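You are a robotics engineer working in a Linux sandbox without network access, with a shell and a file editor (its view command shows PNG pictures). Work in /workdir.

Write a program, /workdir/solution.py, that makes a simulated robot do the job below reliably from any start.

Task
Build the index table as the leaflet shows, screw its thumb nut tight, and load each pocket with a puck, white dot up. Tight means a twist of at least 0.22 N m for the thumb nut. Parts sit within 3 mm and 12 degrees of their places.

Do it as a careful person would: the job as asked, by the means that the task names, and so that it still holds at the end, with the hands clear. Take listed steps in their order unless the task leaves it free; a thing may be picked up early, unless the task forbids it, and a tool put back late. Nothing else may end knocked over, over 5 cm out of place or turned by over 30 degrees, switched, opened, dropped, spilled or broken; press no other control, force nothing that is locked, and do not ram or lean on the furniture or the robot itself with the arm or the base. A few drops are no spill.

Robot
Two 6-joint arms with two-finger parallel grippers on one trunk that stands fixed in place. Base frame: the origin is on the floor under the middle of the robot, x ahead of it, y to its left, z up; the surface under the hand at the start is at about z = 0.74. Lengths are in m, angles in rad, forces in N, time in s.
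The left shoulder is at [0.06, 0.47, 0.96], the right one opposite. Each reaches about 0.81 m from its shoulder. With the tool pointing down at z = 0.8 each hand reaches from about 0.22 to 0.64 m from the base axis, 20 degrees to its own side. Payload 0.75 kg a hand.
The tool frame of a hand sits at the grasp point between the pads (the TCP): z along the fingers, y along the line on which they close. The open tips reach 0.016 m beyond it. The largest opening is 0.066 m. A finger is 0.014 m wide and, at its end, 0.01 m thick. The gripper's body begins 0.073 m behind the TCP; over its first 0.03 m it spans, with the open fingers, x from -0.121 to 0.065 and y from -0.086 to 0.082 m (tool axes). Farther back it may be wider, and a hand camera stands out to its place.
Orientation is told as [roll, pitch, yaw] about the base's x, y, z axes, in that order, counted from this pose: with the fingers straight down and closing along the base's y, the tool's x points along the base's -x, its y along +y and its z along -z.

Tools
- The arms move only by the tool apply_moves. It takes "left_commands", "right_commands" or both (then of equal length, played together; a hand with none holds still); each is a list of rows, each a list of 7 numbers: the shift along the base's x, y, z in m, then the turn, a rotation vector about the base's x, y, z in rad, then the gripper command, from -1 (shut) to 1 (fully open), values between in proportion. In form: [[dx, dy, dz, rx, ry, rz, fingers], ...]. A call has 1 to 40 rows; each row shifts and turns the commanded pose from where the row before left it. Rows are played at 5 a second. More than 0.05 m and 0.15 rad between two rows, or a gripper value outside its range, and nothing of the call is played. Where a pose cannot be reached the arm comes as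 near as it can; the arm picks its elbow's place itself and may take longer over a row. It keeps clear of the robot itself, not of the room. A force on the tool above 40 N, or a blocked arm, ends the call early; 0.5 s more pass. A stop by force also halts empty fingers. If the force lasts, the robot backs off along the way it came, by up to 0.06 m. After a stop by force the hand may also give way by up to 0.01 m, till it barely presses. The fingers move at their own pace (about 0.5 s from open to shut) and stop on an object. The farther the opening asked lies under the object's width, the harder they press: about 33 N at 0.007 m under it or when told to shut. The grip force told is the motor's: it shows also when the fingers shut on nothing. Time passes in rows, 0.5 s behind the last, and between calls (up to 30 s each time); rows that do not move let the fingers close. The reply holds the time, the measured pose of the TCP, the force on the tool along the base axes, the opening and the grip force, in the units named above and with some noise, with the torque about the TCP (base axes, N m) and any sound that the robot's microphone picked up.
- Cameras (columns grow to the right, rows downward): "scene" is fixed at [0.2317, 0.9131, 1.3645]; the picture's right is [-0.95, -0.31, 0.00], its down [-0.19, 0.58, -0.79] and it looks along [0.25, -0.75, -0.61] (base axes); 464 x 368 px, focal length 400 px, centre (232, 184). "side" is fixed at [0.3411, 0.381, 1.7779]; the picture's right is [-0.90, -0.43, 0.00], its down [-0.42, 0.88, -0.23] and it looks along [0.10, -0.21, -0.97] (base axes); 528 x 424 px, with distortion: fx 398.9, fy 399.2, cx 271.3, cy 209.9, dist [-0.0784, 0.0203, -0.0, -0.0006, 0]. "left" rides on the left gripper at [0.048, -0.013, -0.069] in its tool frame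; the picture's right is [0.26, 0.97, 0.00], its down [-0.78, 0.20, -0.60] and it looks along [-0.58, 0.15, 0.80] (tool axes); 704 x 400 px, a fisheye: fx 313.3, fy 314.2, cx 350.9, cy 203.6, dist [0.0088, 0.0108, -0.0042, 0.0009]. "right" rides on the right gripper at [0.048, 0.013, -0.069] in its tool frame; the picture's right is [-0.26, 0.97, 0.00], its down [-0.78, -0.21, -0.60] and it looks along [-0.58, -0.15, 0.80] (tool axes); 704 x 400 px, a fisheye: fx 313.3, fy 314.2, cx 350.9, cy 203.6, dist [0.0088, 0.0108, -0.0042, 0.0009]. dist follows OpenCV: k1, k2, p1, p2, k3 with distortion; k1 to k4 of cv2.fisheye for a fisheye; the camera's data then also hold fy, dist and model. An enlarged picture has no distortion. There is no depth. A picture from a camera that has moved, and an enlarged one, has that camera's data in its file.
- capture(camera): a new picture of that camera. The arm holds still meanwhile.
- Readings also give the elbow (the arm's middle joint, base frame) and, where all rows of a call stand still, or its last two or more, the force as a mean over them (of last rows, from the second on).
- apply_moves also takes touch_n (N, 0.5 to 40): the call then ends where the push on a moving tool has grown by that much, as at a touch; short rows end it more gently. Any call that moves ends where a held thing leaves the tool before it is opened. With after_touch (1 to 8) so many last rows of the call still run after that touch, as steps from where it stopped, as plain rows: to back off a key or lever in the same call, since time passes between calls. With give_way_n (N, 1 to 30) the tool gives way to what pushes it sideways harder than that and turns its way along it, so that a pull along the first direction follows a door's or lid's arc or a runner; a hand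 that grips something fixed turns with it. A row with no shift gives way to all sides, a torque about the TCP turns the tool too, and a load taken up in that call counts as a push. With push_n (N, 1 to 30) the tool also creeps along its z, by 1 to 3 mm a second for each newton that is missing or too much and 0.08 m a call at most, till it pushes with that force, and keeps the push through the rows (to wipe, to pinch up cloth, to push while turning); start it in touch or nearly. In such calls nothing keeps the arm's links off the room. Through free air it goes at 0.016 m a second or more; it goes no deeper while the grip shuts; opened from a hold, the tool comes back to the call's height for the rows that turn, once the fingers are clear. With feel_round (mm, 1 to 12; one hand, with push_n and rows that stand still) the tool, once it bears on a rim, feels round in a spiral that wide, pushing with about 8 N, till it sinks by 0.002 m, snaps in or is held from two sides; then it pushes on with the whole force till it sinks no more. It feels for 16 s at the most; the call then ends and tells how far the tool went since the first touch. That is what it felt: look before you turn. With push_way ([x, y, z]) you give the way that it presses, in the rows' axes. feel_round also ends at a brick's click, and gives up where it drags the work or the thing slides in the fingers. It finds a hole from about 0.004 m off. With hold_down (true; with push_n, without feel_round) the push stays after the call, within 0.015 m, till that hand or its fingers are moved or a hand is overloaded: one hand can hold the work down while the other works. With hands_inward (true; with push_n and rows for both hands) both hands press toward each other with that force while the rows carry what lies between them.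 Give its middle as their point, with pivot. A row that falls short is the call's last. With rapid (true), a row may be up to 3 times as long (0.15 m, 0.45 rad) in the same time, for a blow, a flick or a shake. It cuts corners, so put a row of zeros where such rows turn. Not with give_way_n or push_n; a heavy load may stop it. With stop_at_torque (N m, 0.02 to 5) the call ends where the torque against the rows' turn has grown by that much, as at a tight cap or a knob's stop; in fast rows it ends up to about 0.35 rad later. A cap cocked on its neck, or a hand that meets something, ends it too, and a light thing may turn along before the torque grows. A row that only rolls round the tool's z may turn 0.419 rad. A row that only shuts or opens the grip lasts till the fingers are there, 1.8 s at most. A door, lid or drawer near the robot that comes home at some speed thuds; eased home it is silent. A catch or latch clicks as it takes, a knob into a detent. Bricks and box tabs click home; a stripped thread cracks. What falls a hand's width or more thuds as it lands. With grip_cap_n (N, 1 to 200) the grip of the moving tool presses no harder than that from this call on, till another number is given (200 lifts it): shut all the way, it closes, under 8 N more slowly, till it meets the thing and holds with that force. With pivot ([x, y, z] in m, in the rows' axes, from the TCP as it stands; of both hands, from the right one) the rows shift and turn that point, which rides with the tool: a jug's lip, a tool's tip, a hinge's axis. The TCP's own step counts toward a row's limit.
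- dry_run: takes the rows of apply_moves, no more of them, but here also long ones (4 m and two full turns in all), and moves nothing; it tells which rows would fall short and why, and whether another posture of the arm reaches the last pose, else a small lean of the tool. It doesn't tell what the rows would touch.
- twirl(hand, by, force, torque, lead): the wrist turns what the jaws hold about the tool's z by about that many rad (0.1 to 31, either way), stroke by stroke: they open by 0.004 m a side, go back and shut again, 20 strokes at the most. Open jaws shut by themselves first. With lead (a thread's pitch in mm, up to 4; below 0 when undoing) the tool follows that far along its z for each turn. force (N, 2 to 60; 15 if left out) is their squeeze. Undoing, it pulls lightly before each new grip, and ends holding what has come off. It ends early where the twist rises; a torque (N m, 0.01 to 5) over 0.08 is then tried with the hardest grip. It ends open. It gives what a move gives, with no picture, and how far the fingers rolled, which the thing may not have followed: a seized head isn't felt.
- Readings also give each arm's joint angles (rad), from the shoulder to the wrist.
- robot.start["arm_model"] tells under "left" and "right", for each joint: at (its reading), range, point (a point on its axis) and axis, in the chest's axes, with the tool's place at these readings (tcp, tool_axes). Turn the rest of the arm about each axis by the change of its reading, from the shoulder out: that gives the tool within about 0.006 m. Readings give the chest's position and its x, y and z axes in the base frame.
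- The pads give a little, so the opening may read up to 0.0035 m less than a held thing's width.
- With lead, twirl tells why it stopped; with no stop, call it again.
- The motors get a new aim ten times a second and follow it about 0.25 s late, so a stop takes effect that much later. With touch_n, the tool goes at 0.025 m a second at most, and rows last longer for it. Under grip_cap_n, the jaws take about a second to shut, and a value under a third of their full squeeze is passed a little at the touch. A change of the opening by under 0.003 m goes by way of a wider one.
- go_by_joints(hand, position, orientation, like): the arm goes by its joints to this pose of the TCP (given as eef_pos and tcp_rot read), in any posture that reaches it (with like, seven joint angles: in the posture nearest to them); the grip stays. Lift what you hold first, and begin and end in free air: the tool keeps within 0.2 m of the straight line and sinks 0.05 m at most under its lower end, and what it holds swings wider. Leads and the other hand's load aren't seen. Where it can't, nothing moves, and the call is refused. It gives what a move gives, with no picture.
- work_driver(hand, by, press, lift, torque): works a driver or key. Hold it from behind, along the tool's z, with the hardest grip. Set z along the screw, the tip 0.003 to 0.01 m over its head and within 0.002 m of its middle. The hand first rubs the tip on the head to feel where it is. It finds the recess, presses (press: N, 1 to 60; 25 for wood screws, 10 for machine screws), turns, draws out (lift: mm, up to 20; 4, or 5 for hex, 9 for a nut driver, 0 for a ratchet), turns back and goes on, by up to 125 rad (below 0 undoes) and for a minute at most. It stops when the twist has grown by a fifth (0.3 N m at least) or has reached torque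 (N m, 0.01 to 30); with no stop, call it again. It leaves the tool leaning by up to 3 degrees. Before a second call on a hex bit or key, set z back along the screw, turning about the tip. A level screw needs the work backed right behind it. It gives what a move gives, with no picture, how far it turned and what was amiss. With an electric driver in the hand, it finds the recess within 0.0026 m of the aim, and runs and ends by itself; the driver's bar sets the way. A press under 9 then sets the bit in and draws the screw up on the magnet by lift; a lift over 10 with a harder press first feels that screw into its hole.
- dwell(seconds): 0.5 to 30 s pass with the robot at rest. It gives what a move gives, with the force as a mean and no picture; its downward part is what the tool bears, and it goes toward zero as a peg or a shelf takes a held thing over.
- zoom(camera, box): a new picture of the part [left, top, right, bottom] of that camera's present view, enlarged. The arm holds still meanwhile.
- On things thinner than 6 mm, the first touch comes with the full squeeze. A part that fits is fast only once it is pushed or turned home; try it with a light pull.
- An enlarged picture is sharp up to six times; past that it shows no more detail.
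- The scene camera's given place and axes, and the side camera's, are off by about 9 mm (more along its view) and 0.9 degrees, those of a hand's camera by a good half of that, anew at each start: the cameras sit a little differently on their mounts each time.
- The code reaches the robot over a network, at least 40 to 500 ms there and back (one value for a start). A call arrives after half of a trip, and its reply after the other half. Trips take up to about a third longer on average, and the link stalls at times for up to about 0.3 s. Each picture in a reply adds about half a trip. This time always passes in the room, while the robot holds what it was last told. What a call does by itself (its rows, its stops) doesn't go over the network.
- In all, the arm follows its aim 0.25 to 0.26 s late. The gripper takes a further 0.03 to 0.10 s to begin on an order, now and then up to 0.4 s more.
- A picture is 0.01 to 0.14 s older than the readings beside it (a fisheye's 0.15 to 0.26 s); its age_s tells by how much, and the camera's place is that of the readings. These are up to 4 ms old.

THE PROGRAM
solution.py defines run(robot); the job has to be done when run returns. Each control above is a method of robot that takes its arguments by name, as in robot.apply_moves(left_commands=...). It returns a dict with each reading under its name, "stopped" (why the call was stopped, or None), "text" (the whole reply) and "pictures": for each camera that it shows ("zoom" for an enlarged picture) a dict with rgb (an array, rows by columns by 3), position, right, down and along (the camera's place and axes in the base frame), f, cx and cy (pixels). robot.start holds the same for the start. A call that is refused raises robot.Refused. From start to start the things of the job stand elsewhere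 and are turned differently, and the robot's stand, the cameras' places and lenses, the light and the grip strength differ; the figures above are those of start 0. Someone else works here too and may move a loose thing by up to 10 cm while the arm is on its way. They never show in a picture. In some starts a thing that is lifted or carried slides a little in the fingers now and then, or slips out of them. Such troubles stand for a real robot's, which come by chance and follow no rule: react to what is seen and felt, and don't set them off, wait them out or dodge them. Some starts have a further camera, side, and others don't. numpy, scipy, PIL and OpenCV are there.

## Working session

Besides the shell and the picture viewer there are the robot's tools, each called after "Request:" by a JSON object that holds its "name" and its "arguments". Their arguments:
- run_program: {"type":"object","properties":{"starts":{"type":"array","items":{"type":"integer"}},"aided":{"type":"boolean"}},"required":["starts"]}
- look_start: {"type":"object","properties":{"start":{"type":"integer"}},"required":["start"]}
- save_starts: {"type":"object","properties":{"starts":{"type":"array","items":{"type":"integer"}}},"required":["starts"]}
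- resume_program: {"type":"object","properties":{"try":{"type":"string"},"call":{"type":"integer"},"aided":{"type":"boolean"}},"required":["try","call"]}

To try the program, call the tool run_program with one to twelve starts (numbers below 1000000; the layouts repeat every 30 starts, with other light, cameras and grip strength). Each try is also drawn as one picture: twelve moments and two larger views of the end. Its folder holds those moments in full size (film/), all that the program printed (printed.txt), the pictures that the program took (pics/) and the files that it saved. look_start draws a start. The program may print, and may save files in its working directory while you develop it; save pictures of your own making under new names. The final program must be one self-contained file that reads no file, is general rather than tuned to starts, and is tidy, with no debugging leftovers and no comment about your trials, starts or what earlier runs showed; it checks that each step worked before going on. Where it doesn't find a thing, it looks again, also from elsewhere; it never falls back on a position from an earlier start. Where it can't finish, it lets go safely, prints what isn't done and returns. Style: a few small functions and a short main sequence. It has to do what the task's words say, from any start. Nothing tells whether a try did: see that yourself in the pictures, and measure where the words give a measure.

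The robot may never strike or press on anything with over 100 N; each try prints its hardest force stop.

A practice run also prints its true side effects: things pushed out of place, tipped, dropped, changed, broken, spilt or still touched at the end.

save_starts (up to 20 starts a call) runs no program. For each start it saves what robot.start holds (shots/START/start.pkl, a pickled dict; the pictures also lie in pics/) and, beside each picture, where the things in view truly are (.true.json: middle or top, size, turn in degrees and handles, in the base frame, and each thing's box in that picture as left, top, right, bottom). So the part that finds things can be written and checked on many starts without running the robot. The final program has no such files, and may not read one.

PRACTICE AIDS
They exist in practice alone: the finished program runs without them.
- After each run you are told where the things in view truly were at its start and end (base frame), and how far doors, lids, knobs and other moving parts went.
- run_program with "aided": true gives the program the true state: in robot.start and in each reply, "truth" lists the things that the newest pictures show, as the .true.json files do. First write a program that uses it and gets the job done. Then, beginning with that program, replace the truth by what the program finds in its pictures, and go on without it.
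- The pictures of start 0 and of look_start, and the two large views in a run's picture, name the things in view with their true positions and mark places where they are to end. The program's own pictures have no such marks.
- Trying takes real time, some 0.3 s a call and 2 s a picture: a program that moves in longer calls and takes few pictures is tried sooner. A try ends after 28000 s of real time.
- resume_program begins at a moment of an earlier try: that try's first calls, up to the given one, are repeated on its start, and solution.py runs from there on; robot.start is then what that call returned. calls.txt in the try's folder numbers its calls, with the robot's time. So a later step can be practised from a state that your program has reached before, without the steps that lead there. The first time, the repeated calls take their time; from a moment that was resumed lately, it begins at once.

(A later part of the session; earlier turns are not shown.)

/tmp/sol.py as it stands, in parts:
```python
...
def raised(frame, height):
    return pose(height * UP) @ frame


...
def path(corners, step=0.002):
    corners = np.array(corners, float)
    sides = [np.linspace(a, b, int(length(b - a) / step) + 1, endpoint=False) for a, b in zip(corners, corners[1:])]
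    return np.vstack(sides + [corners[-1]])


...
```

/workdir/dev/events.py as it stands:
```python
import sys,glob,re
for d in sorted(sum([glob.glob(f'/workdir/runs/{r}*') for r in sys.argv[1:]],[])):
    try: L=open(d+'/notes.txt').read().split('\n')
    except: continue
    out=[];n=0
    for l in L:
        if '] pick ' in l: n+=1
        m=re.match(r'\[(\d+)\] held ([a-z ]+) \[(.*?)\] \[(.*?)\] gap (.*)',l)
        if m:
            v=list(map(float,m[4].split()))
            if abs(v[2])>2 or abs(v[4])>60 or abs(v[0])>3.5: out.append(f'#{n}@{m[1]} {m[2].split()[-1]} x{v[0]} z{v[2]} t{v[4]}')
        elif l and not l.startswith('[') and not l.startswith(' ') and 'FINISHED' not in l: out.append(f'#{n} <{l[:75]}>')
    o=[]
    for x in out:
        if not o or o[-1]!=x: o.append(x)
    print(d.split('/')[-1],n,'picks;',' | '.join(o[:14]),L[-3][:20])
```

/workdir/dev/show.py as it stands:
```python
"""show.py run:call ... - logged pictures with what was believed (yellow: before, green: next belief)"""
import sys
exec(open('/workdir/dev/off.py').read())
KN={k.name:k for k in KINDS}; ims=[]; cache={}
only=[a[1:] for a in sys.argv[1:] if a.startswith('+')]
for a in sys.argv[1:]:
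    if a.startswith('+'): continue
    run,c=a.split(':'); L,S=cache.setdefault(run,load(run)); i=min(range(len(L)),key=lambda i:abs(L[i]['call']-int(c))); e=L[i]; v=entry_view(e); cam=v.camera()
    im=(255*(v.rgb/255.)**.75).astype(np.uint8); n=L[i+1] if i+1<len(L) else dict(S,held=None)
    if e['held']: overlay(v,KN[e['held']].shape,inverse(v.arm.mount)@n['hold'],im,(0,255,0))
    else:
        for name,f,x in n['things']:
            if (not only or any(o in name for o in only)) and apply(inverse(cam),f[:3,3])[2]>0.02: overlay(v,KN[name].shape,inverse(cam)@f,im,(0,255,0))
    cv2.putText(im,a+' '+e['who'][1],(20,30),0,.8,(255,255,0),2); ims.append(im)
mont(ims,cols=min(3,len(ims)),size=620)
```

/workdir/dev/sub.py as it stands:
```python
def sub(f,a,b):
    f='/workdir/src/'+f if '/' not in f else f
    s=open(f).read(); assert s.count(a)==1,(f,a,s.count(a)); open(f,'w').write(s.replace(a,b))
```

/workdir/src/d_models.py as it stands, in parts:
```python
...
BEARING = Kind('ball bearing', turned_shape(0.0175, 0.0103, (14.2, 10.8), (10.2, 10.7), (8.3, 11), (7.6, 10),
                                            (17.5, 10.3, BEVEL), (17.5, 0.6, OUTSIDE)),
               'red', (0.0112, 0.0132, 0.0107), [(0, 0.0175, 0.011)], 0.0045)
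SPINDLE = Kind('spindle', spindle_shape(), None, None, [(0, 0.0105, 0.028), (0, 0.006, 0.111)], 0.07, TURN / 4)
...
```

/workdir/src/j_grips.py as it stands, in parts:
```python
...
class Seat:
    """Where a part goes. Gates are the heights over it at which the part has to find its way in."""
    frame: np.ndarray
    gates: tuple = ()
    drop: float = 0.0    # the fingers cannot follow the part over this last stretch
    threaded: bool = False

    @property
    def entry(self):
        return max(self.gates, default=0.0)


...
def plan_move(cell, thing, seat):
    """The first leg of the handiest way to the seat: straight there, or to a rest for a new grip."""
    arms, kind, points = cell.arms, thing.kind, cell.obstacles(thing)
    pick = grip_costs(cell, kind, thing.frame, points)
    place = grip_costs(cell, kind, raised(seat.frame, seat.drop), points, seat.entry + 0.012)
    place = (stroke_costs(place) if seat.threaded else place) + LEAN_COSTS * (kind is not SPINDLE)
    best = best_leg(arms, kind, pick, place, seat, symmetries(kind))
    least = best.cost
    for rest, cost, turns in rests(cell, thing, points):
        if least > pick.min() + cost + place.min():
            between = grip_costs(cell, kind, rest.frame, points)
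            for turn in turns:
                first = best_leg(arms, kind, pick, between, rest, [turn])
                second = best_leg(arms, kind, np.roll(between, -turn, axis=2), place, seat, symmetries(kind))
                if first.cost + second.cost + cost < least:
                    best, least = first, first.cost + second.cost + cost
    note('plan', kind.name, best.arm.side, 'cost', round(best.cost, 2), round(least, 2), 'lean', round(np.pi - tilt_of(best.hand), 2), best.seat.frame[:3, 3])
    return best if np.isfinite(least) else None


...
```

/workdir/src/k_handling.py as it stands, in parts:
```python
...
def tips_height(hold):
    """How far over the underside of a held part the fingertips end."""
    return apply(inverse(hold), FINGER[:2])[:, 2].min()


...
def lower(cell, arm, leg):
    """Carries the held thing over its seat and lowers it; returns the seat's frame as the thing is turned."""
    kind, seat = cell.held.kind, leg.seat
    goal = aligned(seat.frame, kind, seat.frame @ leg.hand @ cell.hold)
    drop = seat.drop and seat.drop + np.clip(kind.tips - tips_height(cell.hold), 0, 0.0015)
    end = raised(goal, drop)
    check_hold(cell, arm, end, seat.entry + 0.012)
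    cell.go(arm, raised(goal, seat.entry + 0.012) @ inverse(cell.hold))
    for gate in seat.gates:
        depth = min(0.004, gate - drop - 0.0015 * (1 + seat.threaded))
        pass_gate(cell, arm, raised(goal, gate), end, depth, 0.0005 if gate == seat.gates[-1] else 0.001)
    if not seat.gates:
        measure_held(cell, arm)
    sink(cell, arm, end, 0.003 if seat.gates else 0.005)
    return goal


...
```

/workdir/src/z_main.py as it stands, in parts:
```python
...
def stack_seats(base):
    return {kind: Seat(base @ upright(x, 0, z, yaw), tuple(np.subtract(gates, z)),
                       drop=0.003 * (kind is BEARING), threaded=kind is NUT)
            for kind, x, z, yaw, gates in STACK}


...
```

Request:
{"name": "run_program", "arguments": {"starts": [74,69,61,70,72,73,75,76,77,78,90,91]}}

```text
start 74: the program ran to its end; ended at 1421 s after 690 calls; force stops 0; side effects: none; picture: runs/036_start74/film.png
truly, at the start (base frame, m): ball bearing middle [0.408, 0.183, 0.745], turned -149.0 degrees; spindle middle [0.631, -0.06, 0.803], turned -93.0 degrees; geneva cross middle [0.466, -0.042, 0.751], turned -90.0 degrees; drive crank middle [0.658, -0.155, 0.753], turned -74.0 degrees; spacer sleeve middle [0.503, 0.091, 0.748], turned -15.0 degrees; index disc middle [0.547, 0.477, 0.754], turned -62.0 degrees; clamp washer middle [0.581, -0.081, 0.748], turned -35.0 degrees; work puck middle [0.362, 0.471, 0.749], turned 178.0 degrees; work puck middle [0.352, 0.406, 0.749], turned -8.0 degrees; work puck middle [0.627, 0.22, 0.749], turned -73.0 degrees; work puck middle [0.325, 0.194, 0.749], turned -89.0 degrees; thumb nut middle [0.328, 0.128, 0.75], turned 61.0 degrees
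truly, at the end (base frame, m): ball bearing middle [0.505, 0.215, 0.775], turned 151.0 degrees; spindle middle [0.505, 0.215, 0.812], turned -46.0 degrees; geneva cross middle [0.505, 0.215, 0.796], turned -43.0 degrees; drive crank middle [0.506, 0.156, 0.793], turned -86.0 degrees; spacer sleeve middle [0.505, 0.215, 0.815], turned 44.0 degrees; index disc middle [0.505, 0.215, 0.837], turned -140.0 degrees; clamp washer middle [0.505, 0.215, 0.855], turned 33.0 degrees; work puck middle [0.448, 0.22, 0.837], turned 150.0 degrees; work puck middle [0.501, 0.16, 0.837], turned -57.0 degrees; work puck middle [0.509, 0.272, 0.837], turned -112.0 degrees; work puck middle [0.56, 0.212, 0.837], turned -89.0 degrees; thumb nut middle [0.505, 0.215, 0.869], turned -118.0 degrees

start 69: the program ran to its end; ended at 1340 s after 608 calls; force stops 0; side effects: none; picture: runs/036_start69/film.png
truly, at the start (base frame, m): ball bearing middle [0.491, 0.155, 0.75], turned 19.0 degrees; spindle middle [0.607, 0.018, 0.803], turned -56.0 degrees; geneva cross middle [0.41, 0.121, 0.751], turned 103.0 degrees; drive crank middle [0.551, -0.165, 0.753], turned -55.0 degrees; spacer sleeve middle [0.405, 0.27, 0.748], turned 98.0 degrees; index disc middle [0.582, 0.629, 0.754], turned 91.0 degrees; clamp washer middle [0.284, 0.037, 0.744], turned 27.0 degrees; work puck middle [0.337, 0.464, 0.749], turned -98.0 degrees; work puck middle [0.404, 0.395, 0.749], turned -111.0 degrees; work puck middle [0.669, 0.281, 0.749], turned 126.0 degrees; work puck middle [0.384, 0.531, 0.749], turned -118.0 degrees; thumb nut middle [0.404, -0.047, 0.75], turned -86.0 degrees; peg board middle [0.569, 0.075, 0.754], turned -56.0 degrees
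truly, at the end (base frame, m): ball bearing middle [0.505, 0.315, 0.775], turned 3.0 degrees; spindle middle [0.505, 0.315, 0.812], turned -139.0 degrees; geneva cross middle [0.505, 0.315, 0.796], turned 135.0 degrees; drive crank middle [0.505, 0.256, 0.793], turned -87.0 degrees; index disc middle [0.505, 0.315, 0.837], turned 38.0 degrees; clamp washer middle [0.505, 0.314, 0.855], turned 59.0 degrees; work puck middle [0.499, 0.26, 0.837], turned -158.0 degrees; work puck middle [0.511, 0.37, 0.837], turned -133.0 degrees; work puck middle [0.559, 0.307, 0.837], turned 104.0 degrees; work puck middle [0.449, 0.322, 0.837], turned -148.0 degrees; thumb nut middle [0.505, 0.315, 0.869], turned 112.0 degrees

start 61: the program ran to its end; ended at 1745 s after 776 calls; force stops 0; side effects: none; picture: runs/036_start61/film.png
truly, at the start (base frame, m): ball bearing middle [0.62, -0.188, 0.745], turned 172.0 degrees; spindle middle [0.555, -0.273, 0.803], turned -90.0 degrees; geneva cross middle [0.409, -0.074, 0.751], turned -161.0 degrees; drive crank middle [0.439, -0.331, 0.753], turned -47.0 degrees; spacer sleeve middle [0.31, 0.091, 0.748], turned 101.0 degrees; index disc middle [0.511, 0.248, 0.754], turned 7.0 degrees; clamp washer middle [0.303, -0.068, 0.744], turned 55.0 degrees; work puck middle [0.336, 0.305, 0.749], turned 35.0 degrees; work puck middle [0.315, 0.458, 0.749], turned -117.0 degrees; work puck middle [0.37, 0.234, 0.749], turned 160.0 degrees; work puck middle [0.44, -0.189, 0.749], turned 165.0 degrees; thumb nut middle [0.389, 0.104, 0.75], turned 104.0 degrees; peg board middle [0.555, -0.205, 0.754], turned -90.0 degrees
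truly, at the end (base frame, m): ball bearing middle [0.505, 0.065, 0.775], turned -157.0 degrees; spindle middle [0.505, 0.065, 0.812], turned -46.0 degrees; geneva cross middle [0.505, 0.065, 0.796], turned -133.0 degrees; drive crank middle [0.505, 0.006, 0.793], turned -89.0 degrees; spacer sleeve middle [0.505, 0.065, 0.815], turned 105.0 degrees; index disc middle [0.505, 0.065, 0.837], turned -50.0 degrees; clamp washer middle [0.505, 0.065, 0.855], turned 77.0 degrees; work puck middle [0.45, 0.069, 0.837], turned 39.0 degrees; work puck middle [0.509, 0.12, 0.837], turned 165.0 degrees; work puck middle [0.559, 0.061, 0.837], turned 173.0 degrees; work puck middle [0.501, 0.008, 0.837], turned 179.0 degrees; thumb nut middle [0.505, 0.065, 0.869], turned 151.0 degrees

start 70: the program ran to its end; ended at 1651 s after 784 calls; force stops 0; side effects: none; picture: runs/036_start70/film.png
truly, at the start (base frame, m): ball bearing middle [0.515, 0.035, 0.745], turned 169.0 degrees; spindle middle [0.463, -0.205, 0.803], turned -88.0 degrees; geneva cross middle [0.317, 0.089, 0.751], turned 47.0 degrees; drive crank middle [0.321, -0.079, 0.753], turned 75.0 degrees; spacer sleeve middle [0.332, 0.261, 0.748], turned -17.0 degrees; index disc middle [0.473, 0.488, 0.754], turned -94.0 degrees; clamp washer middle [0.584, -0.035, 0.744], turned -55.0 degrees; work puck middle [0.273, 0.313, 0.749], turned 94.0 degrees; work puck middle [0.462, 0.28, 0.749], turned -82.0 degrees; work puck middle [0.442, 0.358, 0.749], turned -159.0 degrees; work puck middle [0.571, 0.286, 0.749], turned -122.0 degrees; thumb nut middle [0.269, 0.184, 0.75], turned 149.0 degrees; peg board middle [0.461, -0.137, 0.754], turned -88.0 degrees
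truly, at the end (base frame, m): ball bearing middle [0.455, 0.165, 0.775], turned 179.0 degrees; spindle middle [0.455, 0.165, 0.812], turned -139.0 degrees; geneva cross middle [0.455, 0.165, 0.796], turned 44.0 degrees; drive crank middle [0.456, 0.106, 0.793], turned -87.0 degrees; spacer sleeve middle [0.455, 0.165, 0.815], turned -21.0 degrees; index disc middle [0.455, 0.165, 0.837], turned -143.0 degrees; clamp washer middle [0.454, 0.165, 0.855], turned -26.0 degrees; work puck middle [0.398, 0.173, 0.837], turned 103.0 degrees; work puck middle [0.462, 0.22, 0.837], turned -58.0 degrees; work puck middle [0.448, 0.109, 0.837], turned 150.0 degrees; work puck middle [0.509, 0.157, 0.837], turned -55.0 degrees; thumb nut middle [0.455, 0.165, 0.869], turned 1.0 degrees

start 72: the program ran to its end; ended at 1376 s after 725 calls; force stops 0; side effects: none; picture: runs/036_start72/film.png
truly, at the start (base frame, m): ball bearing middle [0.603, 0.079, 0.745], turned -76.0 degrees; spindle middle [0.497, -0.113, 0.803], turned -96.0 degrees; geneva cross middle [0.376, 0.016, 0.751], turned -175.0 degrees; drive crank middle [0.376, -0.087, 0.753], turned -133.0 degrees; spacer sleeve middle [0.292, -0.082, 0.748], turned 157.0 degrees; index disc middle [0.384, 0.543, 0.754], turned 5.0 degrees; clamp washer middle [0.356, -0.19, 0.744], turned 17.0 degrees; work puck middle [0.27, 0.203, 0.749], turned 163.0 degrees; work puck middle [0.323, 0.41, 0.749], turned 17.0 degrees; work puck middle [0.349, 0.136, 0.749], turned 79.0 degrees; work puck middle [0.455, 0.389, 0.749], turned 74.0 degrees; thumb nut middle [0.604, -0.043, 0.75], turned -167.0 degrees; peg board middle [0.505, -0.045, 0.754], turned -96.0 degrees
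truly, at the end (base frame, m): ball bearing middle [0.455, 0.215, 0.775], turned 60.0 degrees; spindle middle [0.455, 0.215, 0.812], turned -46.0 degrees; geneva cross middle [0.455, 0.215, 0.796], turned -133.0 degrees; drive crank middle [0.455, 0.156, 0.793], turned -88.0 degrees; spacer sleeve middle [0.455, 0.215, 0.815], turned -164.0 degrees; index disc middle [0.455, 0.215, 0.837], turned -50.0 degrees; clamp washer middle [0.454, 0.215, 0.855], turned 61.0 degrees; work puck middle [0.451, 0.158, 0.837], turned 134.0 degrees; work puck middle [0.459, 0.27, 0.837], turned -43.0 degrees; work puck middle [0.51, 0.21, 0.837], turned -89.0 degrees; work puck middle [0.398, 0.221, 0.837], turned 106.0 degrees; thumb nut middle [0.455, 0.215, 0.869], turned 47.0 degrees

start 73: the program ran to its end; ended at 1534 s after 635 calls; force stops 0; side effects: none; picture: runs/036_start73/film.png
truly, at the start (base frame, m): ball bearing middle [0.277, 0.062, 0.745], turned 55.0 degrees; spindle middle [0.548, -0.15, 0.803], turned -91.0 degrees; geneva cross middle [0.407, 0.0, 0.751], turned 114.0 degrees; drive crank middle [0.369, -0.162, 0.753], turned -52.0 degrees; spacer sleeve middle [0.286, -0.139, 0.748], turned -114.0 degrees; index disc middle [0.432, 0.433, 0.754], turned -64.0 degrees; clamp washer middle [0.388, 0.144, 0.756], turned 112.0 degrees; work puck middle [0.355, 0.24, 0.749], turned -146.0 degrees; work puck middle [0.263, 0.229, 0.749], turned 149.0 degrees; work puck middle [0.278, 0.503, 0.749], turned -162.0 degrees; work puck middle [0.297, -0.007, 0.749], turned 143.0 degrees; thumb nut middle [0.57, 0.085, 0.75], turned -80.0 degrees; peg board middle [0.55, -0.082, 0.754], turned -91.0 degrees
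truly, at the end (base frame, m): ball bearing middle [0.455, 0.165, 0.775], turned 45.0 degrees; spindle middle [0.455, 0.165, 0.812], turned -137.0 degrees; geneva cross middle [0.455, 0.165, 0.796], turned 137.0 degrees; drive crank middle [0.455, 0.106, 0.793], turned -88.0 degrees; spacer sleeve middle [0.455, 0.165, 0.815], turned 105.0 degrees; index disc middle [0.455, 0.165, 0.837], turned -140.0 degrees; clamp washer middle [0.455, 0.165, 0.855], turned 118.0 degrees; work puck middle [0.509, 0.16, 0.837], turned 114.0 degrees; work puck middle [0.399, 0.168, 0.837], turned 111.0 degrees; work puck middle [0.459, 0.22, 0.837], turned 108.0 degrees; work puck middle [0.451, 0.11, 0.837], turned 144.0 degrees; thumb nut middle [0.455, 0.165, 0.869], turned 37.0 degrees

start 75: the program ran to its end; ended at 1251 s after 654 calls; force stops 0; side effects: none; picture: runs/036_start75/film.png
truly, at the start (base frame, m): ball bearing middle [0.289, 0.117, 0.745], turned 145.0 degrees; spindle middle [0.629, -0.205, 0.803], turned -92.0 degrees; geneva cross middle [0.411, -0.046, 0.751], turned -143.0 degrees; drive crank middle [0.417, -0.262, 0.753], turned -11.0 degrees; spacer sleeve middle [0.322, -0.152, 0.748], turned -157.0 degrees; index disc middle [0.55, 0.435, 0.754], turned -87.0 degrees; clamp washer middle [0.287, -0.141, 0.744], turned 62.0 degrees; work puck middle [0.438, 0.219, 0.749], turned 62.0 degrees; work puck middle [0.374, 0.431, 0.749], turned 118.0 degrees; work puck middle [0.289, 0.445, 0.749], turned -118.0 degrees; work puck middle [0.621, 0.151, 0.749], turned 122.0 degrees; thumb nut middle [0.314, 0.282, 0.75], turned 97.0 degrees; peg board middle [0.631, -0.137, 0.754], turned -92.0 degrees
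truly, at the end (base frame, m): ball bearing middle [0.505, 0.115, 0.775], turned 134.0 degrees; spindle middle [0.505, 0.115, 0.812], turned -46.0 degrees; geneva cross middle [0.505, 0.115, 0.796], turned -132.0 degrees; drive crank middle [0.505, 0.056, 0.793], turned -90.0 degrees; spacer sleeve middle [0.505, 0.115, 0.815], turned -66.0 degrees; index disc middle [0.505, 0.115, 0.837], turned -139.0 degrees; clamp washer middle [0.505, 0.115, 0.855], turned 87.0 degrees; work puck middle [0.508, 0.17, 0.837], turned 73.0 degrees; work puck middle [0.501, 0.061, 0.837], turned 69.0 degrees; work puck middle [0.45, 0.119, 0.837], turned -127.0 degrees; work puck middle [0.56, 0.111, 0.837], turned -59.0 degrees; thumb nut middle [0.505, 0.115, 0.869], turned -134.0 degrees

start 76: the program ran to its end; ended at 1682 s after 760 calls; force stops 0; side effects: none; picture: runs/036_start76/film.png
truly, at the start (base frame, m): ball bearing middle [0.616, -0.067, 0.745], turned 129.0 degrees; spindle middle [0.53, -0.285, 0.803], turned -91.0 degrees; geneva cross middle [0.428, -0.101, 0.751], turned 115.0 degrees; drive crank middle [0.643, -0.259, 0.753], turned -83.0 degrees; spacer sleeve middle [0.305, -0.112, 0.748], turned -50.0 degrees; index disc middle [0.548, 0.331, 0.754], turned 176.0 degrees; clamp washer middle [0.336, 0.006, 0.744], turned 150.0 degrees; work puck middle [0.386, 0.073, 0.749], turned 127.0 degrees; work puck middle [0.491, 0.189, 0.749], turned -105.0 degrees; work puck middle [0.264, 0.079, 0.749], turned -109.0 degrees; work puck middle [0.456, -0.234, 0.749], turned -168.0 degrees; thumb nut middle [0.357, -0.241, 0.75], turned 167.0 degrees; peg board middle [0.531, -0.217, 0.754], turned -91.0 degrees
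truly, at the end (base frame, m): ball bearing middle [0.505, 0.065, 0.775], turned 137.0 degrees; spindle middle [0.505, 0.065, 0.812], turned -46.0 degrees; geneva cross middle [0.505, 0.065, 0.796], turned 137.0 degrees; drive crank middle [0.505, 0.006, 0.793], turned -89.0 degrees; spacer sleeve middle [0.504, 0.065, 0.815], turned -22.0 degrees; index disc middle [0.505, 0.065, 0.837], turned 130.0 degrees; clamp washer middle [0.505, 0.065, 0.855], turned 121.0 degrees; work puck middle [0.559, 0.062, 0.837], turned 146.0 degrees; work puck middle [0.51, 0.122, 0.837], turned -73.0 degrees; work puck middle [0.502, 0.01, 0.837], turned 150.0 degrees; work puck middle [0.448, 0.07, 0.837], turned -108.0 degrees; thumb nut middle [0.505, 0.065, 0.869], turned -168.0 degrees

start 77: the program ran to its end; ended at 1405 s after 692 calls; force stops 0; side effects: none; picture: runs/036_start77/film.png
truly, at the start (base frame, m): ball bearing middle [0.365, -0.04, 0.745], turned 45.0 degrees; spindle middle [0.517, -0.325, 0.803], turned -89.0 degrees; geneva cross middle [0.398, -0.265, 0.751], turned 18.0 degrees; drive crank middle [0.604, -0.208, 0.753], turned -88.0 degrees; spacer sleeve middle [0.371, 0.094, 0.748], turned -37.0 degrees; index disc middle [0.509, 0.219, 0.754], turned -1.0 degrees; clamp washer middle [0.604, -0.079, 0.744], turned 151.0 degrees; work puck middle [0.266, 0.09, 0.749], turned 129.0 degrees; work puck middle [0.297, -0.217, 0.749], turned -164.0 degrees; work puck middle [0.335, 0.201, 0.749], turned -56.0 degrees; work puck middle [0.272, -0.002, 0.749], turned 159.0 degrees; thumb nut middle [0.341, -0.122, 0.75], turned 161.0 degrees; peg board middle [0.516, -0.257, 0.754], turned -89.0 degrees; leaflet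 middle [0.771, -0.067, 0.873], turned -98.0 degrees
truly, at the end (base frame, m): ball bearing middle [0.455, 0.015, 0.775], turned -22.0 degrees; spindle middle [0.455, 0.015, 0.812], turned -48.0 degrees; geneva cross middle [0.455, 0.015, 0.796], turned 45.0 degrees; drive crank middle [0.455, -0.044, 0.793], turned -87.0 degrees; spacer sleeve middle [0.455, 0.015, 0.815], turned -80.0 degrees; index disc middle [0.455, 0.015, 0.837], turned -52.0 degrees; clamp washer middle [0.455, 0.015, 0.855], turned 130.0 degrees; work puck middle [0.449, -0.039, 0.837], turned 99.0 degrees; work puck middle [0.399, 0.023, 0.837], turned 176.0 degrees; work puck middle [0.461, 0.07, 0.837], turned -86.0 degrees; work puck middle [0.511, 0.008, 0.837], turned -142.0 degrees; thumb nut middle [0.455, 0.015, 0.869], turned -162.0 degrees; ring binder middle [0.675, 0.57, 0.899], turned -90.0 degrees

start 78: the program ran to its end; ended at 1451 s after 619 calls; force stops 0; side effects: none; picture: runs/036_start78/film.png
truly, at the start (base frame, m): ball bearing middle [0.537, -0.296, 0.745], turned -15.0 degrees; spindle middle [0.591, -0.216, 0.803], turned -80.0 degrees; geneva cross middle [0.3, 0.022, 0.751], turned 89.0 degrees; drive crank middle [0.448, -0.198, 0.753], turned 31.0 degrees; spacer sleeve middle [0.271, -0.156, 0.748], turned 38.0 degrees; index disc middle [0.49, 0.333, 0.754], turned 124.0 degrees; clamp washer middle [0.285, -0.209, 0.744], turned 151.0 degrees; work puck middle [0.329, 0.261, 0.749], turned -134.0 degrees; work puck middle [0.416, 0.542, 0.749], turned 47.0 degrees; work puck middle [0.296, 0.334, 0.749], turned -126.0 degrees; work puck middle [0.315, 0.126, 0.749], turned 50.0 degrees; thumb nut middle [0.376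, -0.063, 0.75], turned 33.0 degrees; peg board middle [0.579, -0.149, 0.754], turned -80.0 degrees; leaflet middle [0.754, 0.146, 0.873], turned -93.0 degrees
truly, at the end (base frame, m): ball bearing middle [0.455, 0.115, 0.775], turned 33.0 degrees; spindle middle [0.455, 0.115, 0.812], turned -50.0 degrees; geneva cross middle [0.455, 0.115, 0.796], turned 133.0 degrees; drive crank middle [0.455, 0.056, 0.793], turned -88.0 degrees; spacer sleeve middle [0.455, 0.115, 0.815], turned 89.0 degrees; index disc middle [0.455, 0.115, 0.837], turned 126.0 degrees; clamp washer middle [0.455, 0.115, 0.855], turned -149.0 degrees; work puck middle [0.509, 0.108, 0.837], turned -138.0 degrees; work puck middle [0.4, 0.123, 0.837], turned 17.0 degrees; work puck middle [0.448, 0.061, 0.837], turned -160.0 degrees; work puck middle [0.463, 0.169, 0.837], turned -3.0 degrees; thumb nut middle [0.455, 0.115, 0.869], turned 10.0 degrees

start 90: the program ran to its end; ended at 1265 s after 631 calls; force stops 0; side effects: none; picture: runs/036_start90/film.png
truly, at the start (base frame, m): ball bearing middle [0.63, 0.207, 0.757], turned 118.0 degrees; spindle middle [0.649, -0.161, 0.803], turned -74.0 degrees; geneva cross middle [0.483, 0.003, 0.751], turned -153.0 degrees; drive crank middle [0.382, -0.15, 0.753], turned -48.0 degrees; spacer sleeve middle [0.388, -0.03, 0.748], turned -159.0 degrees; index disc middle [0.568, 0.432, 0.754], turned -8.0 degrees; clamp washer middle [0.512, -0.097, 0.744], turned -175.0 degrees; work puck middle [0.395, 0.541, 0.749], turned -167.0 degrees; work puck middle [0.423, 0.407, 0.749], turned -80.0 degrees; work puck middle [0.357, 0.261, 0.749], turned 29.0 degrees; work puck middle [0.39, 0.115, 0.749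], turned -15.0 degrees; thumb nut middle [0.46, 0.138, 0.75], turned -76.0 degrees; peg board middle [0.63, -0.096, 0.754], turned -74.0 degrees
truly, at the end (base frame, m): ball bearing middle [0.555, 0.215, 0.775], turned 94.0 degrees; spindle middle [0.555, 0.215, 0.812], turned 43.0 degrees; geneva cross middle [0.555, 0.215, 0.796], turned -133.0 degrees; drive crank middle [0.556, 0.156, 0.793], turned -86.0 degrees; spacer sleeve middle [0.555, 0.215, 0.815], turned -131.0 degrees; index disc middle [0.555, 0.215, 0.837], turned -50.0 degrees; clamp washer middle [0.555, 0.215, 0.855], turned -134.0 degrees; work puck middle [0.499, 0.22, 0.837], turned 163.0 degrees; work puck middle [0.559, 0.272, 0.837], turned -141.0 degrees; work puck middle [0.551, 0.159, 0.837], turned -12.0 degrees; work puck middle [0.611, 0.21, 0.837], turned 34.0 degrees; thumb nut middle [0.555, 0.215, 0.869], turned -26.0 degrees

start 91: the program ran to its end; ended at 1709 s after 779 calls; force stops 0; side effects: none; picture: runs/036_start91/film.png
truly, at the start (base frame, m): ball bearing middle [0.62, -0.188, 0.745], turned 172.0 degrees; spindle middle [0.555, -0.273, 0.803], turned -90.0 degrees; geneva cross middle [0.409, -0.074, 0.751], turned -161.0 degrees; drive crank middle [0.439, -0.331, 0.753], turned -47.0 degrees; spacer sleeve middle [0.31, 0.091, 0.748], turned 101.0 degrees; index disc middle [0.511, 0.248, 0.754], turned 7.0 degrees; clamp washer middle [0.303, -0.068, 0.744], turned 55.0 degrees; work puck middle [0.336, 0.305, 0.749], turned 35.0 degrees; work puck middle [0.315, 0.458, 0.749], turned -117.0 degrees; work puck middle [0.37, 0.234, 0.749], turned 160.0 degrees; work puck middle [0.44, -0.189, 0.749], turned 165.0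 degrees; thumb nut middle [0.389, 0.104, 0.75], turned 104.0 degrees; peg board middle [0.555, -0.205, 0.754], turned -90.0 degrees; leaflet middle [0.759, 0.086, 0.873], turned -82.0 degrees
truly, at the end (base frame, m): ball bearing middle [0.505, 0.065, 0.775], turned -157.0 degrees; spindle middle [0.505, 0.065, 0.812], turned -46.0 degrees; geneva cross middle [0.505, 0.065, 0.796], turned -132.0 degrees; drive crank middle [0.505, 0.006, 0.793], turned -89.0 degrees; spacer sleeve middle [0.505, 0.065, 0.815], turned 122.0 degrees; index disc middle [0.505, 0.065, 0.837], turned -49.0 degrees; clamp washer middle [0.505, 0.065, 0.855], turned 81.0 degrees; work puck middle [0.449, 0.069, 0.837], turned 38.0 degrees; work puck middle [0.509, 0.121, 0.837], turned 164.0 degrees; work puck middle [0.561, 0.061, 0.837], turned 172.0 degrees; work puck middle [0.501, 0.009, 0.837], turned 178.0 degrees; thumb nut middle [0.505, 0.065, 0.869], turned 150.0 degrees
```

```bash
cd /workdir; cp -r src dev/backup/src_036; python3 dev/events.py 036 2>&1 | cut -c1-220 | head -120
```

```text
036_start61 15 picks; #6 <the spacer sleeve was not gripped> FINISHED True
036_start69 15 picks;  FINISHED True
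036_start70 15 picks; #2@203 spindle x-4.8 z1.1 t89.7 | #2 <the spindle does not go in> | #2@309 spindle x3.2 z-0.6 t-70.9 | #3@329 spindle x4.5 z-0.7 t-25.5 FINISHED True
036_start72 17 picks; #1 <the ball bearing is not seen where it was put> | #1 <the ball bearing is no longer where it was> | #3 <the spindle is not seen where it was put> FINISHED True
036_start73 16 picks;  FINISHED True
036_start74 19 picks; #2 <the left arm ended its move early: stopped in row 7 (left hand): the held t> | #8@279 crank x-0.5 z-3.5 t13.8 | #8 <the drive crank has slid in the fingers> | #9 <the geneva cross is no longer w
036_start75 15 picks; #9@362 washer x0.3 z2.2 t5.7 FINISHED True
036_start76 17 picks; #3 <the drive crank was not gripped> | #10 <the nut has missed its thread> | #14 <the work puck is no longer where it was> FINISHED True
036_start77 13 picks; #0 <the ball bearing is no longer where it was> FINISHED True
036_start78 16 picks;  FINISHED True
036_start90 16 picks; #8 <the clamp washer is no longer where it was> FINISHED True
036_start91 14 picks;  FINISHED True
```

```bash
cd /workdir; grep -n "checkpoint room" runs/036_start72/notes.txt; awk '/checkpoint room/{f=1} f{print} /checkpoint spindle/{exit}' runs/036_start72/notes.txt | cut -c1-170
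```

```text
37:[93] == checkpoint room real 684 s cpu 109 s sim 203 s
[93] == checkpoint room real 684 s cpu 109 s sim 203 s
[93] plan ball bearing left cost 2.98 2.98 lean 0.5 [0.4569 0.2152 0.7700]
[97] measure ball bearing 0.77 [-1.9 2.8 -2.9 0.2 0.4 -0.0]
[102] pick ball bearing [0.5 0.1 0.8 4.5 -8.8 -0.8]
[104] lifted 0.0257 -2.8
[106] held ball bearing [0.70 0.70 0.70 0.70] [-0.3 0.5 0.6 9.6 5.5 -0.0] gap 0.0333
[110] held ball bearing [0.69 0.69 0.69 0.69] [-0.2 0.5 -0.1 6.9 1.4 -0.0] gap 0.0333
[117]   lined up [0.3 -0.0 0.0 3.2 0.0 1.0] 1.0
[118]   dip 0.0065 [-0.6 -0.3 -1.3 -7.1 5.6 4.8] [-2.20 1.80 4.50]
[119]   sink 1.5 [0.2 -0.4 0.9 -3.1 3.6 1.9] [-2.10 0.20 4.40]
[124] measure ball bearing 0.42 [0.4 -0.5 1.8 -89.8 -44.6 -0.3]
the ball bearing is not seen where it was put
[130] measure ball bearing 0.69 [1.6 -0.8 0.8 -91.6 -69.0 -10.6]
[133] measure ball bearing 0.72 [0.1 -0.9 -0.1 -75.1 -55.2 -3.6]
[133] plan ball bearing left cost 4.01 5.89 lean 0.78 [0.2862 0.0036 0.7400]
[137] measure ball bearing 0.46 [1.8 -2.3 -0.2 -9.3 23.6 -131.3]
the ball bearing is no longer where it was
[143] measure ball bearing 0.71 [0.2 -0.2 0.1 -31.9 -16.8 -39.8]
[146] measure ball bearing 0.88 [-1.2 -0.9 3.6 -53.3 13.9 -197.4]
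[146] plan ball bearing left cost 0.86 0.86 lean 0.1 [0.4569 0.2152 0.7700]
[149] measure ball bearing 0.84 [-0.4 0.7 0.2 -5.3 -1.1 -2.2]
[152] pick ball bearing [-0.3 -0.3 0.8 1.4 -3.3 -2.5]
[154] lifted 0.0293 -2.6
[155] held ball bearing [0.70 0.70 0.70 0.70] [-0.0 0.1 1.9 -71.6 3.7 0.0] gap 0.0338
[160] held ball bearing [0.63 0.63 0.63 0.63] [-0.0 0.1 -0.1 -62.8 0.7 -0.0] gap 0.0338
[166]   lined up [0.4 -0.1 0.0 3.6 -5.9 0.9] 2.1
[167]   dip 0.0065 [-0.8 1.1 -1.7 -0.9 7.4 -0.9] [-2.90 0.90 5.00]
[168]   sink 1.5 [-0.5 0.9 0.8 2.0 4.4 -0.5] [-3.60 1.30 7.70]
[173] measure ball bearing 0.72 [-0.6 -0.1 -0.1 -14.1 -3.4 0.3]
[173] == checkpoint ball bearing real 914 s cpu 138 s sim 368 s
[173] plan spindle right cost 0.21 5.68 lean 0.0 [0.2862 0.0036 0.7400]
[177] measure spindle 0.82 [-0.1 2.4 2.5 3.6 -8.1 -19.5]
[182] pick spindle [-0.9 0.4 0.9 1.8 3.2 3.4]
[184] lifted 0.0326 -2.9
[185] held spindle [0.83 0.83 0.83 0.68] [-1.1 -0.1 0.1 0.3 4.8 -0.1] gap 0.0112
[188] held spindle [0.81 0.81 0.62 0.64] [0.1 -0.2 0.1 -1.9 -2.0 -0.1] gap 0.0112
[189]   sink 1.5 [2.3 2.8 0.7 1.8 0.9 -4.7] [0.20 1.60 1.00]
[193] measure spindle 0.45 [4.3 7.6 7.0 -30.8 -2.4 -59.0]
the spindle is not seen where it was put
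[198] measure spindle 0.83 [5.0 8.6 0.1 1.2 -12.5 -5.0]
[198] plan spindle left cost 0.07 0.07 lean 0.0 [0.4569 0.2152 0.7570]
[203] measure spindle 0.75 [-1.8 -1.5 0.8 -14.4 -2.7 18.5]
[210] pick spindle [-0.2 -0.0 0.8 3.5 -5.5 0.1]
[212] lifted 0.0291 -2.9
[214] held spindle [0.72 0.72 0.72 0.64] [-1.5 0.5 -0.7 0.1 -5.2 0.2] gap 0.0116
[218] held spindle [0.77 0.77 0.64 0.77] [-0.9 0.1 1.0 -3.0 -0.5 0.2] gap 0.0116
[227]   lined up [0.4 0.5 0.0 -0.5 -2.9 1.6] -0.8
[228]   dip 0.0065 [-0.8 1.1 -6.5 7.3 7.8 -3.9] [0.90 -1.30 -1.60]
[229]   sink 1.5 [-0.2 0.5 0.0 4.9 4.1 -4.4] [4.30 -2.00 7.50]
[234] measure spindle 0.76 [-0.1 -0.3 -0.1 -6.7 -3.0 -2.9]
[234] == checkpoint spindle real 1031 s cpu 150 s sim 483 s
```

```bash
cd /workdir; grep -n -B10 -A22 "missed its thread" runs/036_start76/notes.txt | cut -c1-170; grep -n -B6 -A12 "ended its move early" runs/036_start74/notes.txt | cut -c1-250
```

```text
155-[342] measure thumb nut 0.77 [-0.2 2.4 0.9 3.6 6.6 0.0]
156-[345] pick thumb nut [0.6 -0.2 -0.3 -5.3 -1.7 5.6]
157-[347] lifted 0.0317 -2.6
158-[349] held thumb nut [0.81 0.81 0.81 0.81] [-0.0 0.1 -0.2 -1.1 17.7 0.0] gap 0.0345
159-[353] held thumb nut [0.84 0.84 0.84 0.84] [0.3 0.1 -0.1 -1.9 -6.2 -0.0] gap 0.0345
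160-[357]   lined up [-0.1 0.5 0.0 4.9 3.1 -0.2] -1.8
161-[358]   dip 0.0065 [-1.5 1.3 0.7 -1.4 2.5 0.9] [-2.10 1.40 0.90]
162-[359]   sink 1.5 [-1.6 0.5 -0.1 1.9 6.0 2.1] [-8.30 10.30 -4.00]
163-[364] held thumb nut [0.81 0.81 0.81 0.81] [0.3 0.1 -0.1 -6.0 -34.9 -0.0] gap 0.0345
164-[364] thread 2.0 [-0.2 3.6 0.1 -4.8 -22.4 -2015.9]
165:the nut has missed its thread
166-[368] held thumb nut [0.78 0.78 0.77 0.78] [0.1 0.0 -0.2 -6.2 0.6 0.0] gap 0.0345
167-[369]   sink 1.5 [1.0 -2.7 0.3 -3.6 -3.4 -1.4] [-2.30 7.80 3.30]
168-[374] measure thumb nut 0.76 [0.8 -4.3 1.3 13.9 11.8 -0.0]
169-[374] plan thumb nut left cost 3.55 3.55 lean 0.3 [0.5073 0.0650 0.8668]
170-[377] measure thumb nut 0.73 [0.2 -0.1 -0.2 13.1 9.7 -0.3]
171-[382] pick thumb nut [-0.1 -0.0 -0.1 3.0 1.0 1.8]
172-[384] lifted 0.0303 -1.2
173-[386] held thumb nut [0.83 0.83 0.83 0.83] [0.1 0.1 -0.6 -1.9 17.1 0.0] gap 0.0344
174-[389] held thumb nut [0.85 0.85 0.85 0.85] [0.0 0.1 0.0 -2.2 -1.7 -0.0] gap 0.0344
175-[390]   lined up [0.4 0.3 0.0 0.6 0.4 1.0] -0.4
176-[391]   dip 0.0065 [0.2 0.1 -1.1 1.9 -3.6 1.0] [-2.40 2.50 0.60]
177-[392]   sink 1.5 [0.3 0.3 0.2 -0.9 -0.4 1.9] [-3.60 3.40 1.00]
178-[397] held thumb nut [0.83 0.83 0.83 0.83] [-0.0 0.1 -0.1 -1.5 3.5 0.0] gap 0.0344
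179-[397] thread 1.5 [-0.1 1.3 -0.3 6.4 -1.3 -1496.7]
180-[401] measure thumb nut 0.79 [0.2 1.0 0.0 10.8 0.7 0.0]
181-[401] stroke plan left 2.4 0.3
182-[404] measure thumb nut 0.82 [-1.1 -0.9 0.4 -4.4 16.3 -0.0]
183-[408] pick thumb nut [0.2 -0.3 0.0 -0.8 -1.8 -0.3]
184-[413] stroke 2.01 [0.00 0.03 0.10 0.07 0.05] 0.0341 [1.6 -0.0 -0.2 -2.8 -10.4 -4.3]
185-[422] stroke 2.01 [0.00 0.03 0.10 0.07 0.05 0.07 0.08 0.06 0.04] 0.0344 [2.1 0.7 -0.3 -2.2 -8.6 -4.0]
186-[431] stroke 2.01 [0.03 0.10 0.07 0.05 0.07 0.08 0.06 0.04 0.10 0.10 0.11 0.12] 0.0347 [1.3 0.5 -0.2 1.0 -14.1 7.1]
187-[439] stroke 2.01 [0.07 0.08 0.06 0.04 0.10 0.10 0.11 0.12 0.10 0.06 0.09 0.08] 0.0348 [1.3 0.3 -0.3 0.6 -15.0 10.3]
48-[121] measure clamp washer 0.91 [0.9 -2.5 0.2 2.1 -1.9 0.0]
49-[121] room thumb nut 0.0 0.0 -0.0011 0.0
50-[121] room work puck 0.53 inf 0.0014 0.0
51-[126] measure work puck 0.76 [2.2 1.2 -1.6 2.4 10.2 -0.5]
52-[136] pick work puck [0.8 -0.5 -1.2 -9.7 -3.2 -1.2]
53-[138] !! stopped in row 7 (left hand): the held thing left the tool; the commanded pose is now the measured one None []
54:the left arm ended its move early: stopped in row 7 (left hand): the held thing left the tool; the commanded pose is now the measured one
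55-[143] measure work puck 0.78 [3.2 16.5 0.2 1.9 4.3 -0.0]
56-[143] room work puck 0.01 0.03 0.0012 0.0
57-[143] room work puck 0.01 0.01 0.0002 0.0
58-[143] room work puck 0.01 0.01 0.0013 0.0
59-[143] room work puck 0.5 inf -0.0 0.0
60-[147] measure work puck 0.78 [0.1 0.0 -0.1 2.6 7.2 -0.0]
61-[155] pick work puck [0.7 -0.4 -0.4 -5.1 -2.2 -3.0]
62-[157] lifted 0.0316 -1.6
63-[158] held work puck [0.86 0.86 0.86 0.86] [-0.8 0.3 -0.1 -0.5 2.3 0.0] gap 0.0362
64-[160] held work puck [0.82 0.82 0.82 0.82] [0.0 0.3 -0.1 -0.8 -0.6 -0.0] gap 0.0362
65-[161]   sink 1.5 [1.1 1.8 -0.1 8.2 4.5 4.8] [-1.30 4.20 0.80]
66-[165] measure work puck 0.77 [0.8 2.4 0.1 1.6 1.6 0.0]
```

```bash
cd /workdir; python3 dev/show.py 036_start72:188 036_start72:193 036_start72:198 036_start72:124 036_start72:130 036_start72:146
```

```text
(no output)
```

View /tmp/a.png

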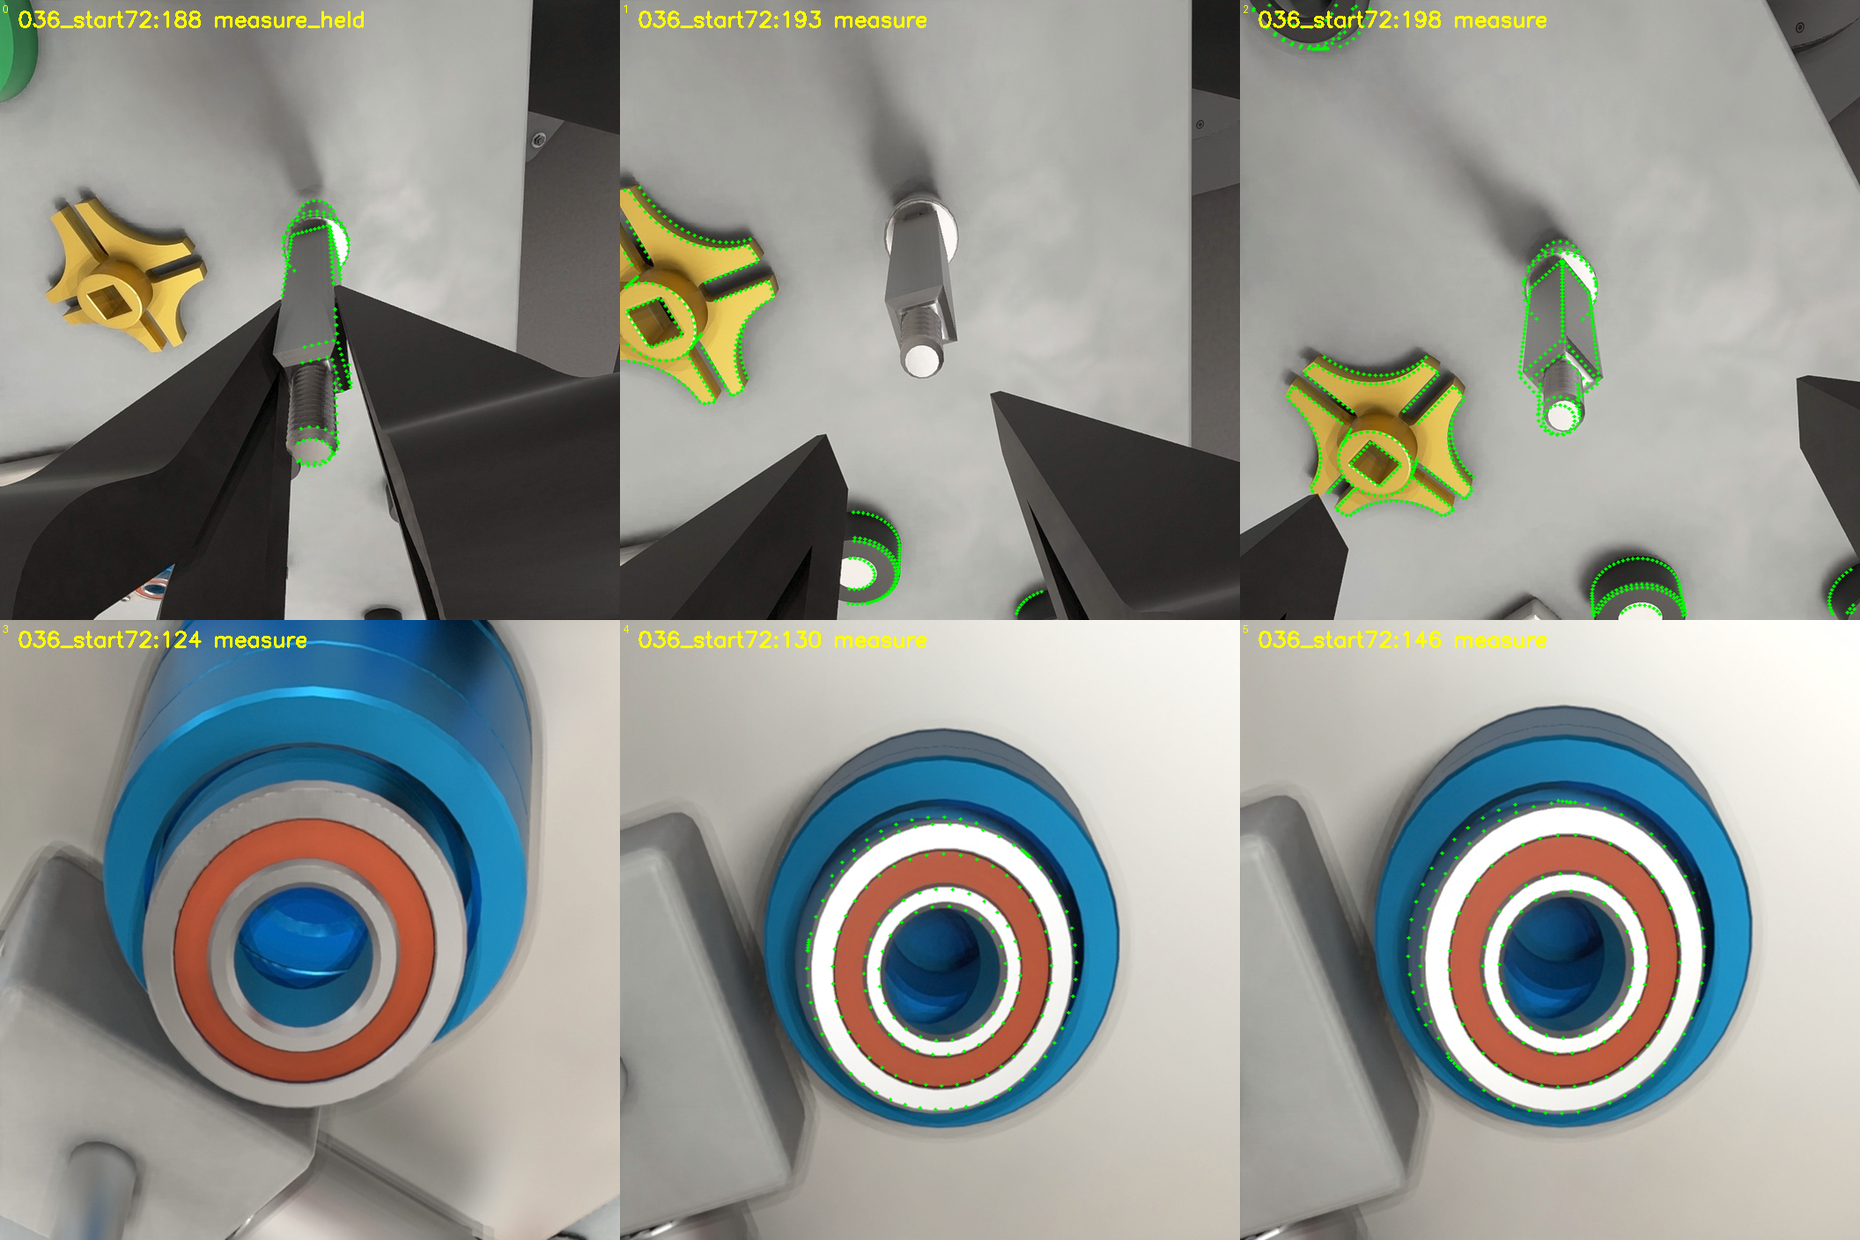

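```bash
cd /workdir; grep -n "drop" src/*.py; python3 - <<'EOF'
import sys; sys.path.insert(0,'dev')
from sub import sub
sub('j_grips.py','''    drop: float = 0.0    # the fingers cannot follow the part over this last stretch
    threaded: bool = False

    @property
    def entry(self):
        return max(self.gates, default=0.0)
''','''    rim: float = 0.0    # the fingertips have to stay this far over the seat
    threaded: bool = False

    @property
    def entry(self):
        return max(self.gates, default=0.0)

    def drop(self, tips):
        """The last stretch that a part goes alone, if the fingertips end that far over its underside."""
        return np.clip(self.rim - tips, 0, 0.6 * self.rim)
''')
sub('j_grips.py','raised(seat.frame, seat.drop)','raised(seat.frame, seat.drop(kind.tips))')
sub('k_handling.py','drop = seat.drop and seat.drop + np.clip(kind.tips - tips_height(cell.hold), 0, 0.0015)','drop = seat.drop(tips_height(cell.hold))')
sub('z_main.py','drop=0.003 * (kind is BEARING)','rim=0.0075 * (kind is BEARING)')
sub('d_models.py',"[(0, 0.0175, 0.011)], 0.0045)","[(0, 0.0175, 0.011)], 0.0052)")
EOF
grep -n "drop" src/*.py
```

```text
src/j_grips.py:22:    drop: float = 0.0    # the fingers cannot follow the part over this last stretch
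src/j_grips.py:139:    place = grip_costs(cell, kind, raised(seat.frame, seat.drop), points, seat.entry + 0.012)
src/k_handling.py:233:    drop = seat.drop and seat.drop + np.clip(kind.tips - tips_height(cell.hold), 0, 0.0015)
src/k_handling.py:234:    end = raised(goal, drop)
src/k_handling.py:238:        depth = min(0.004, gate - drop - 0.0015 * (1 + seat.threaded))
src/z_main.py:19:                       drop=0.003 * (kind is BEARING), threaded=kind is NUT)
src/j_grips.py:29:    def drop(self, tips):
src/j_grips.py:143:    place = grip_costs(cell, kind, raised(seat.frame, seat.drop(kind.tips)), points, seat.entry + 0.012)
src/k_handling.py:233:    drop = seat.drop(tips_height(cell.hold))
src/k_handling.py:234:    end = raised(goal, drop)
src/k_handling.py:238:        depth = min(0.004, gate - drop - 0.0015 * (1 + seat.threaded))
```

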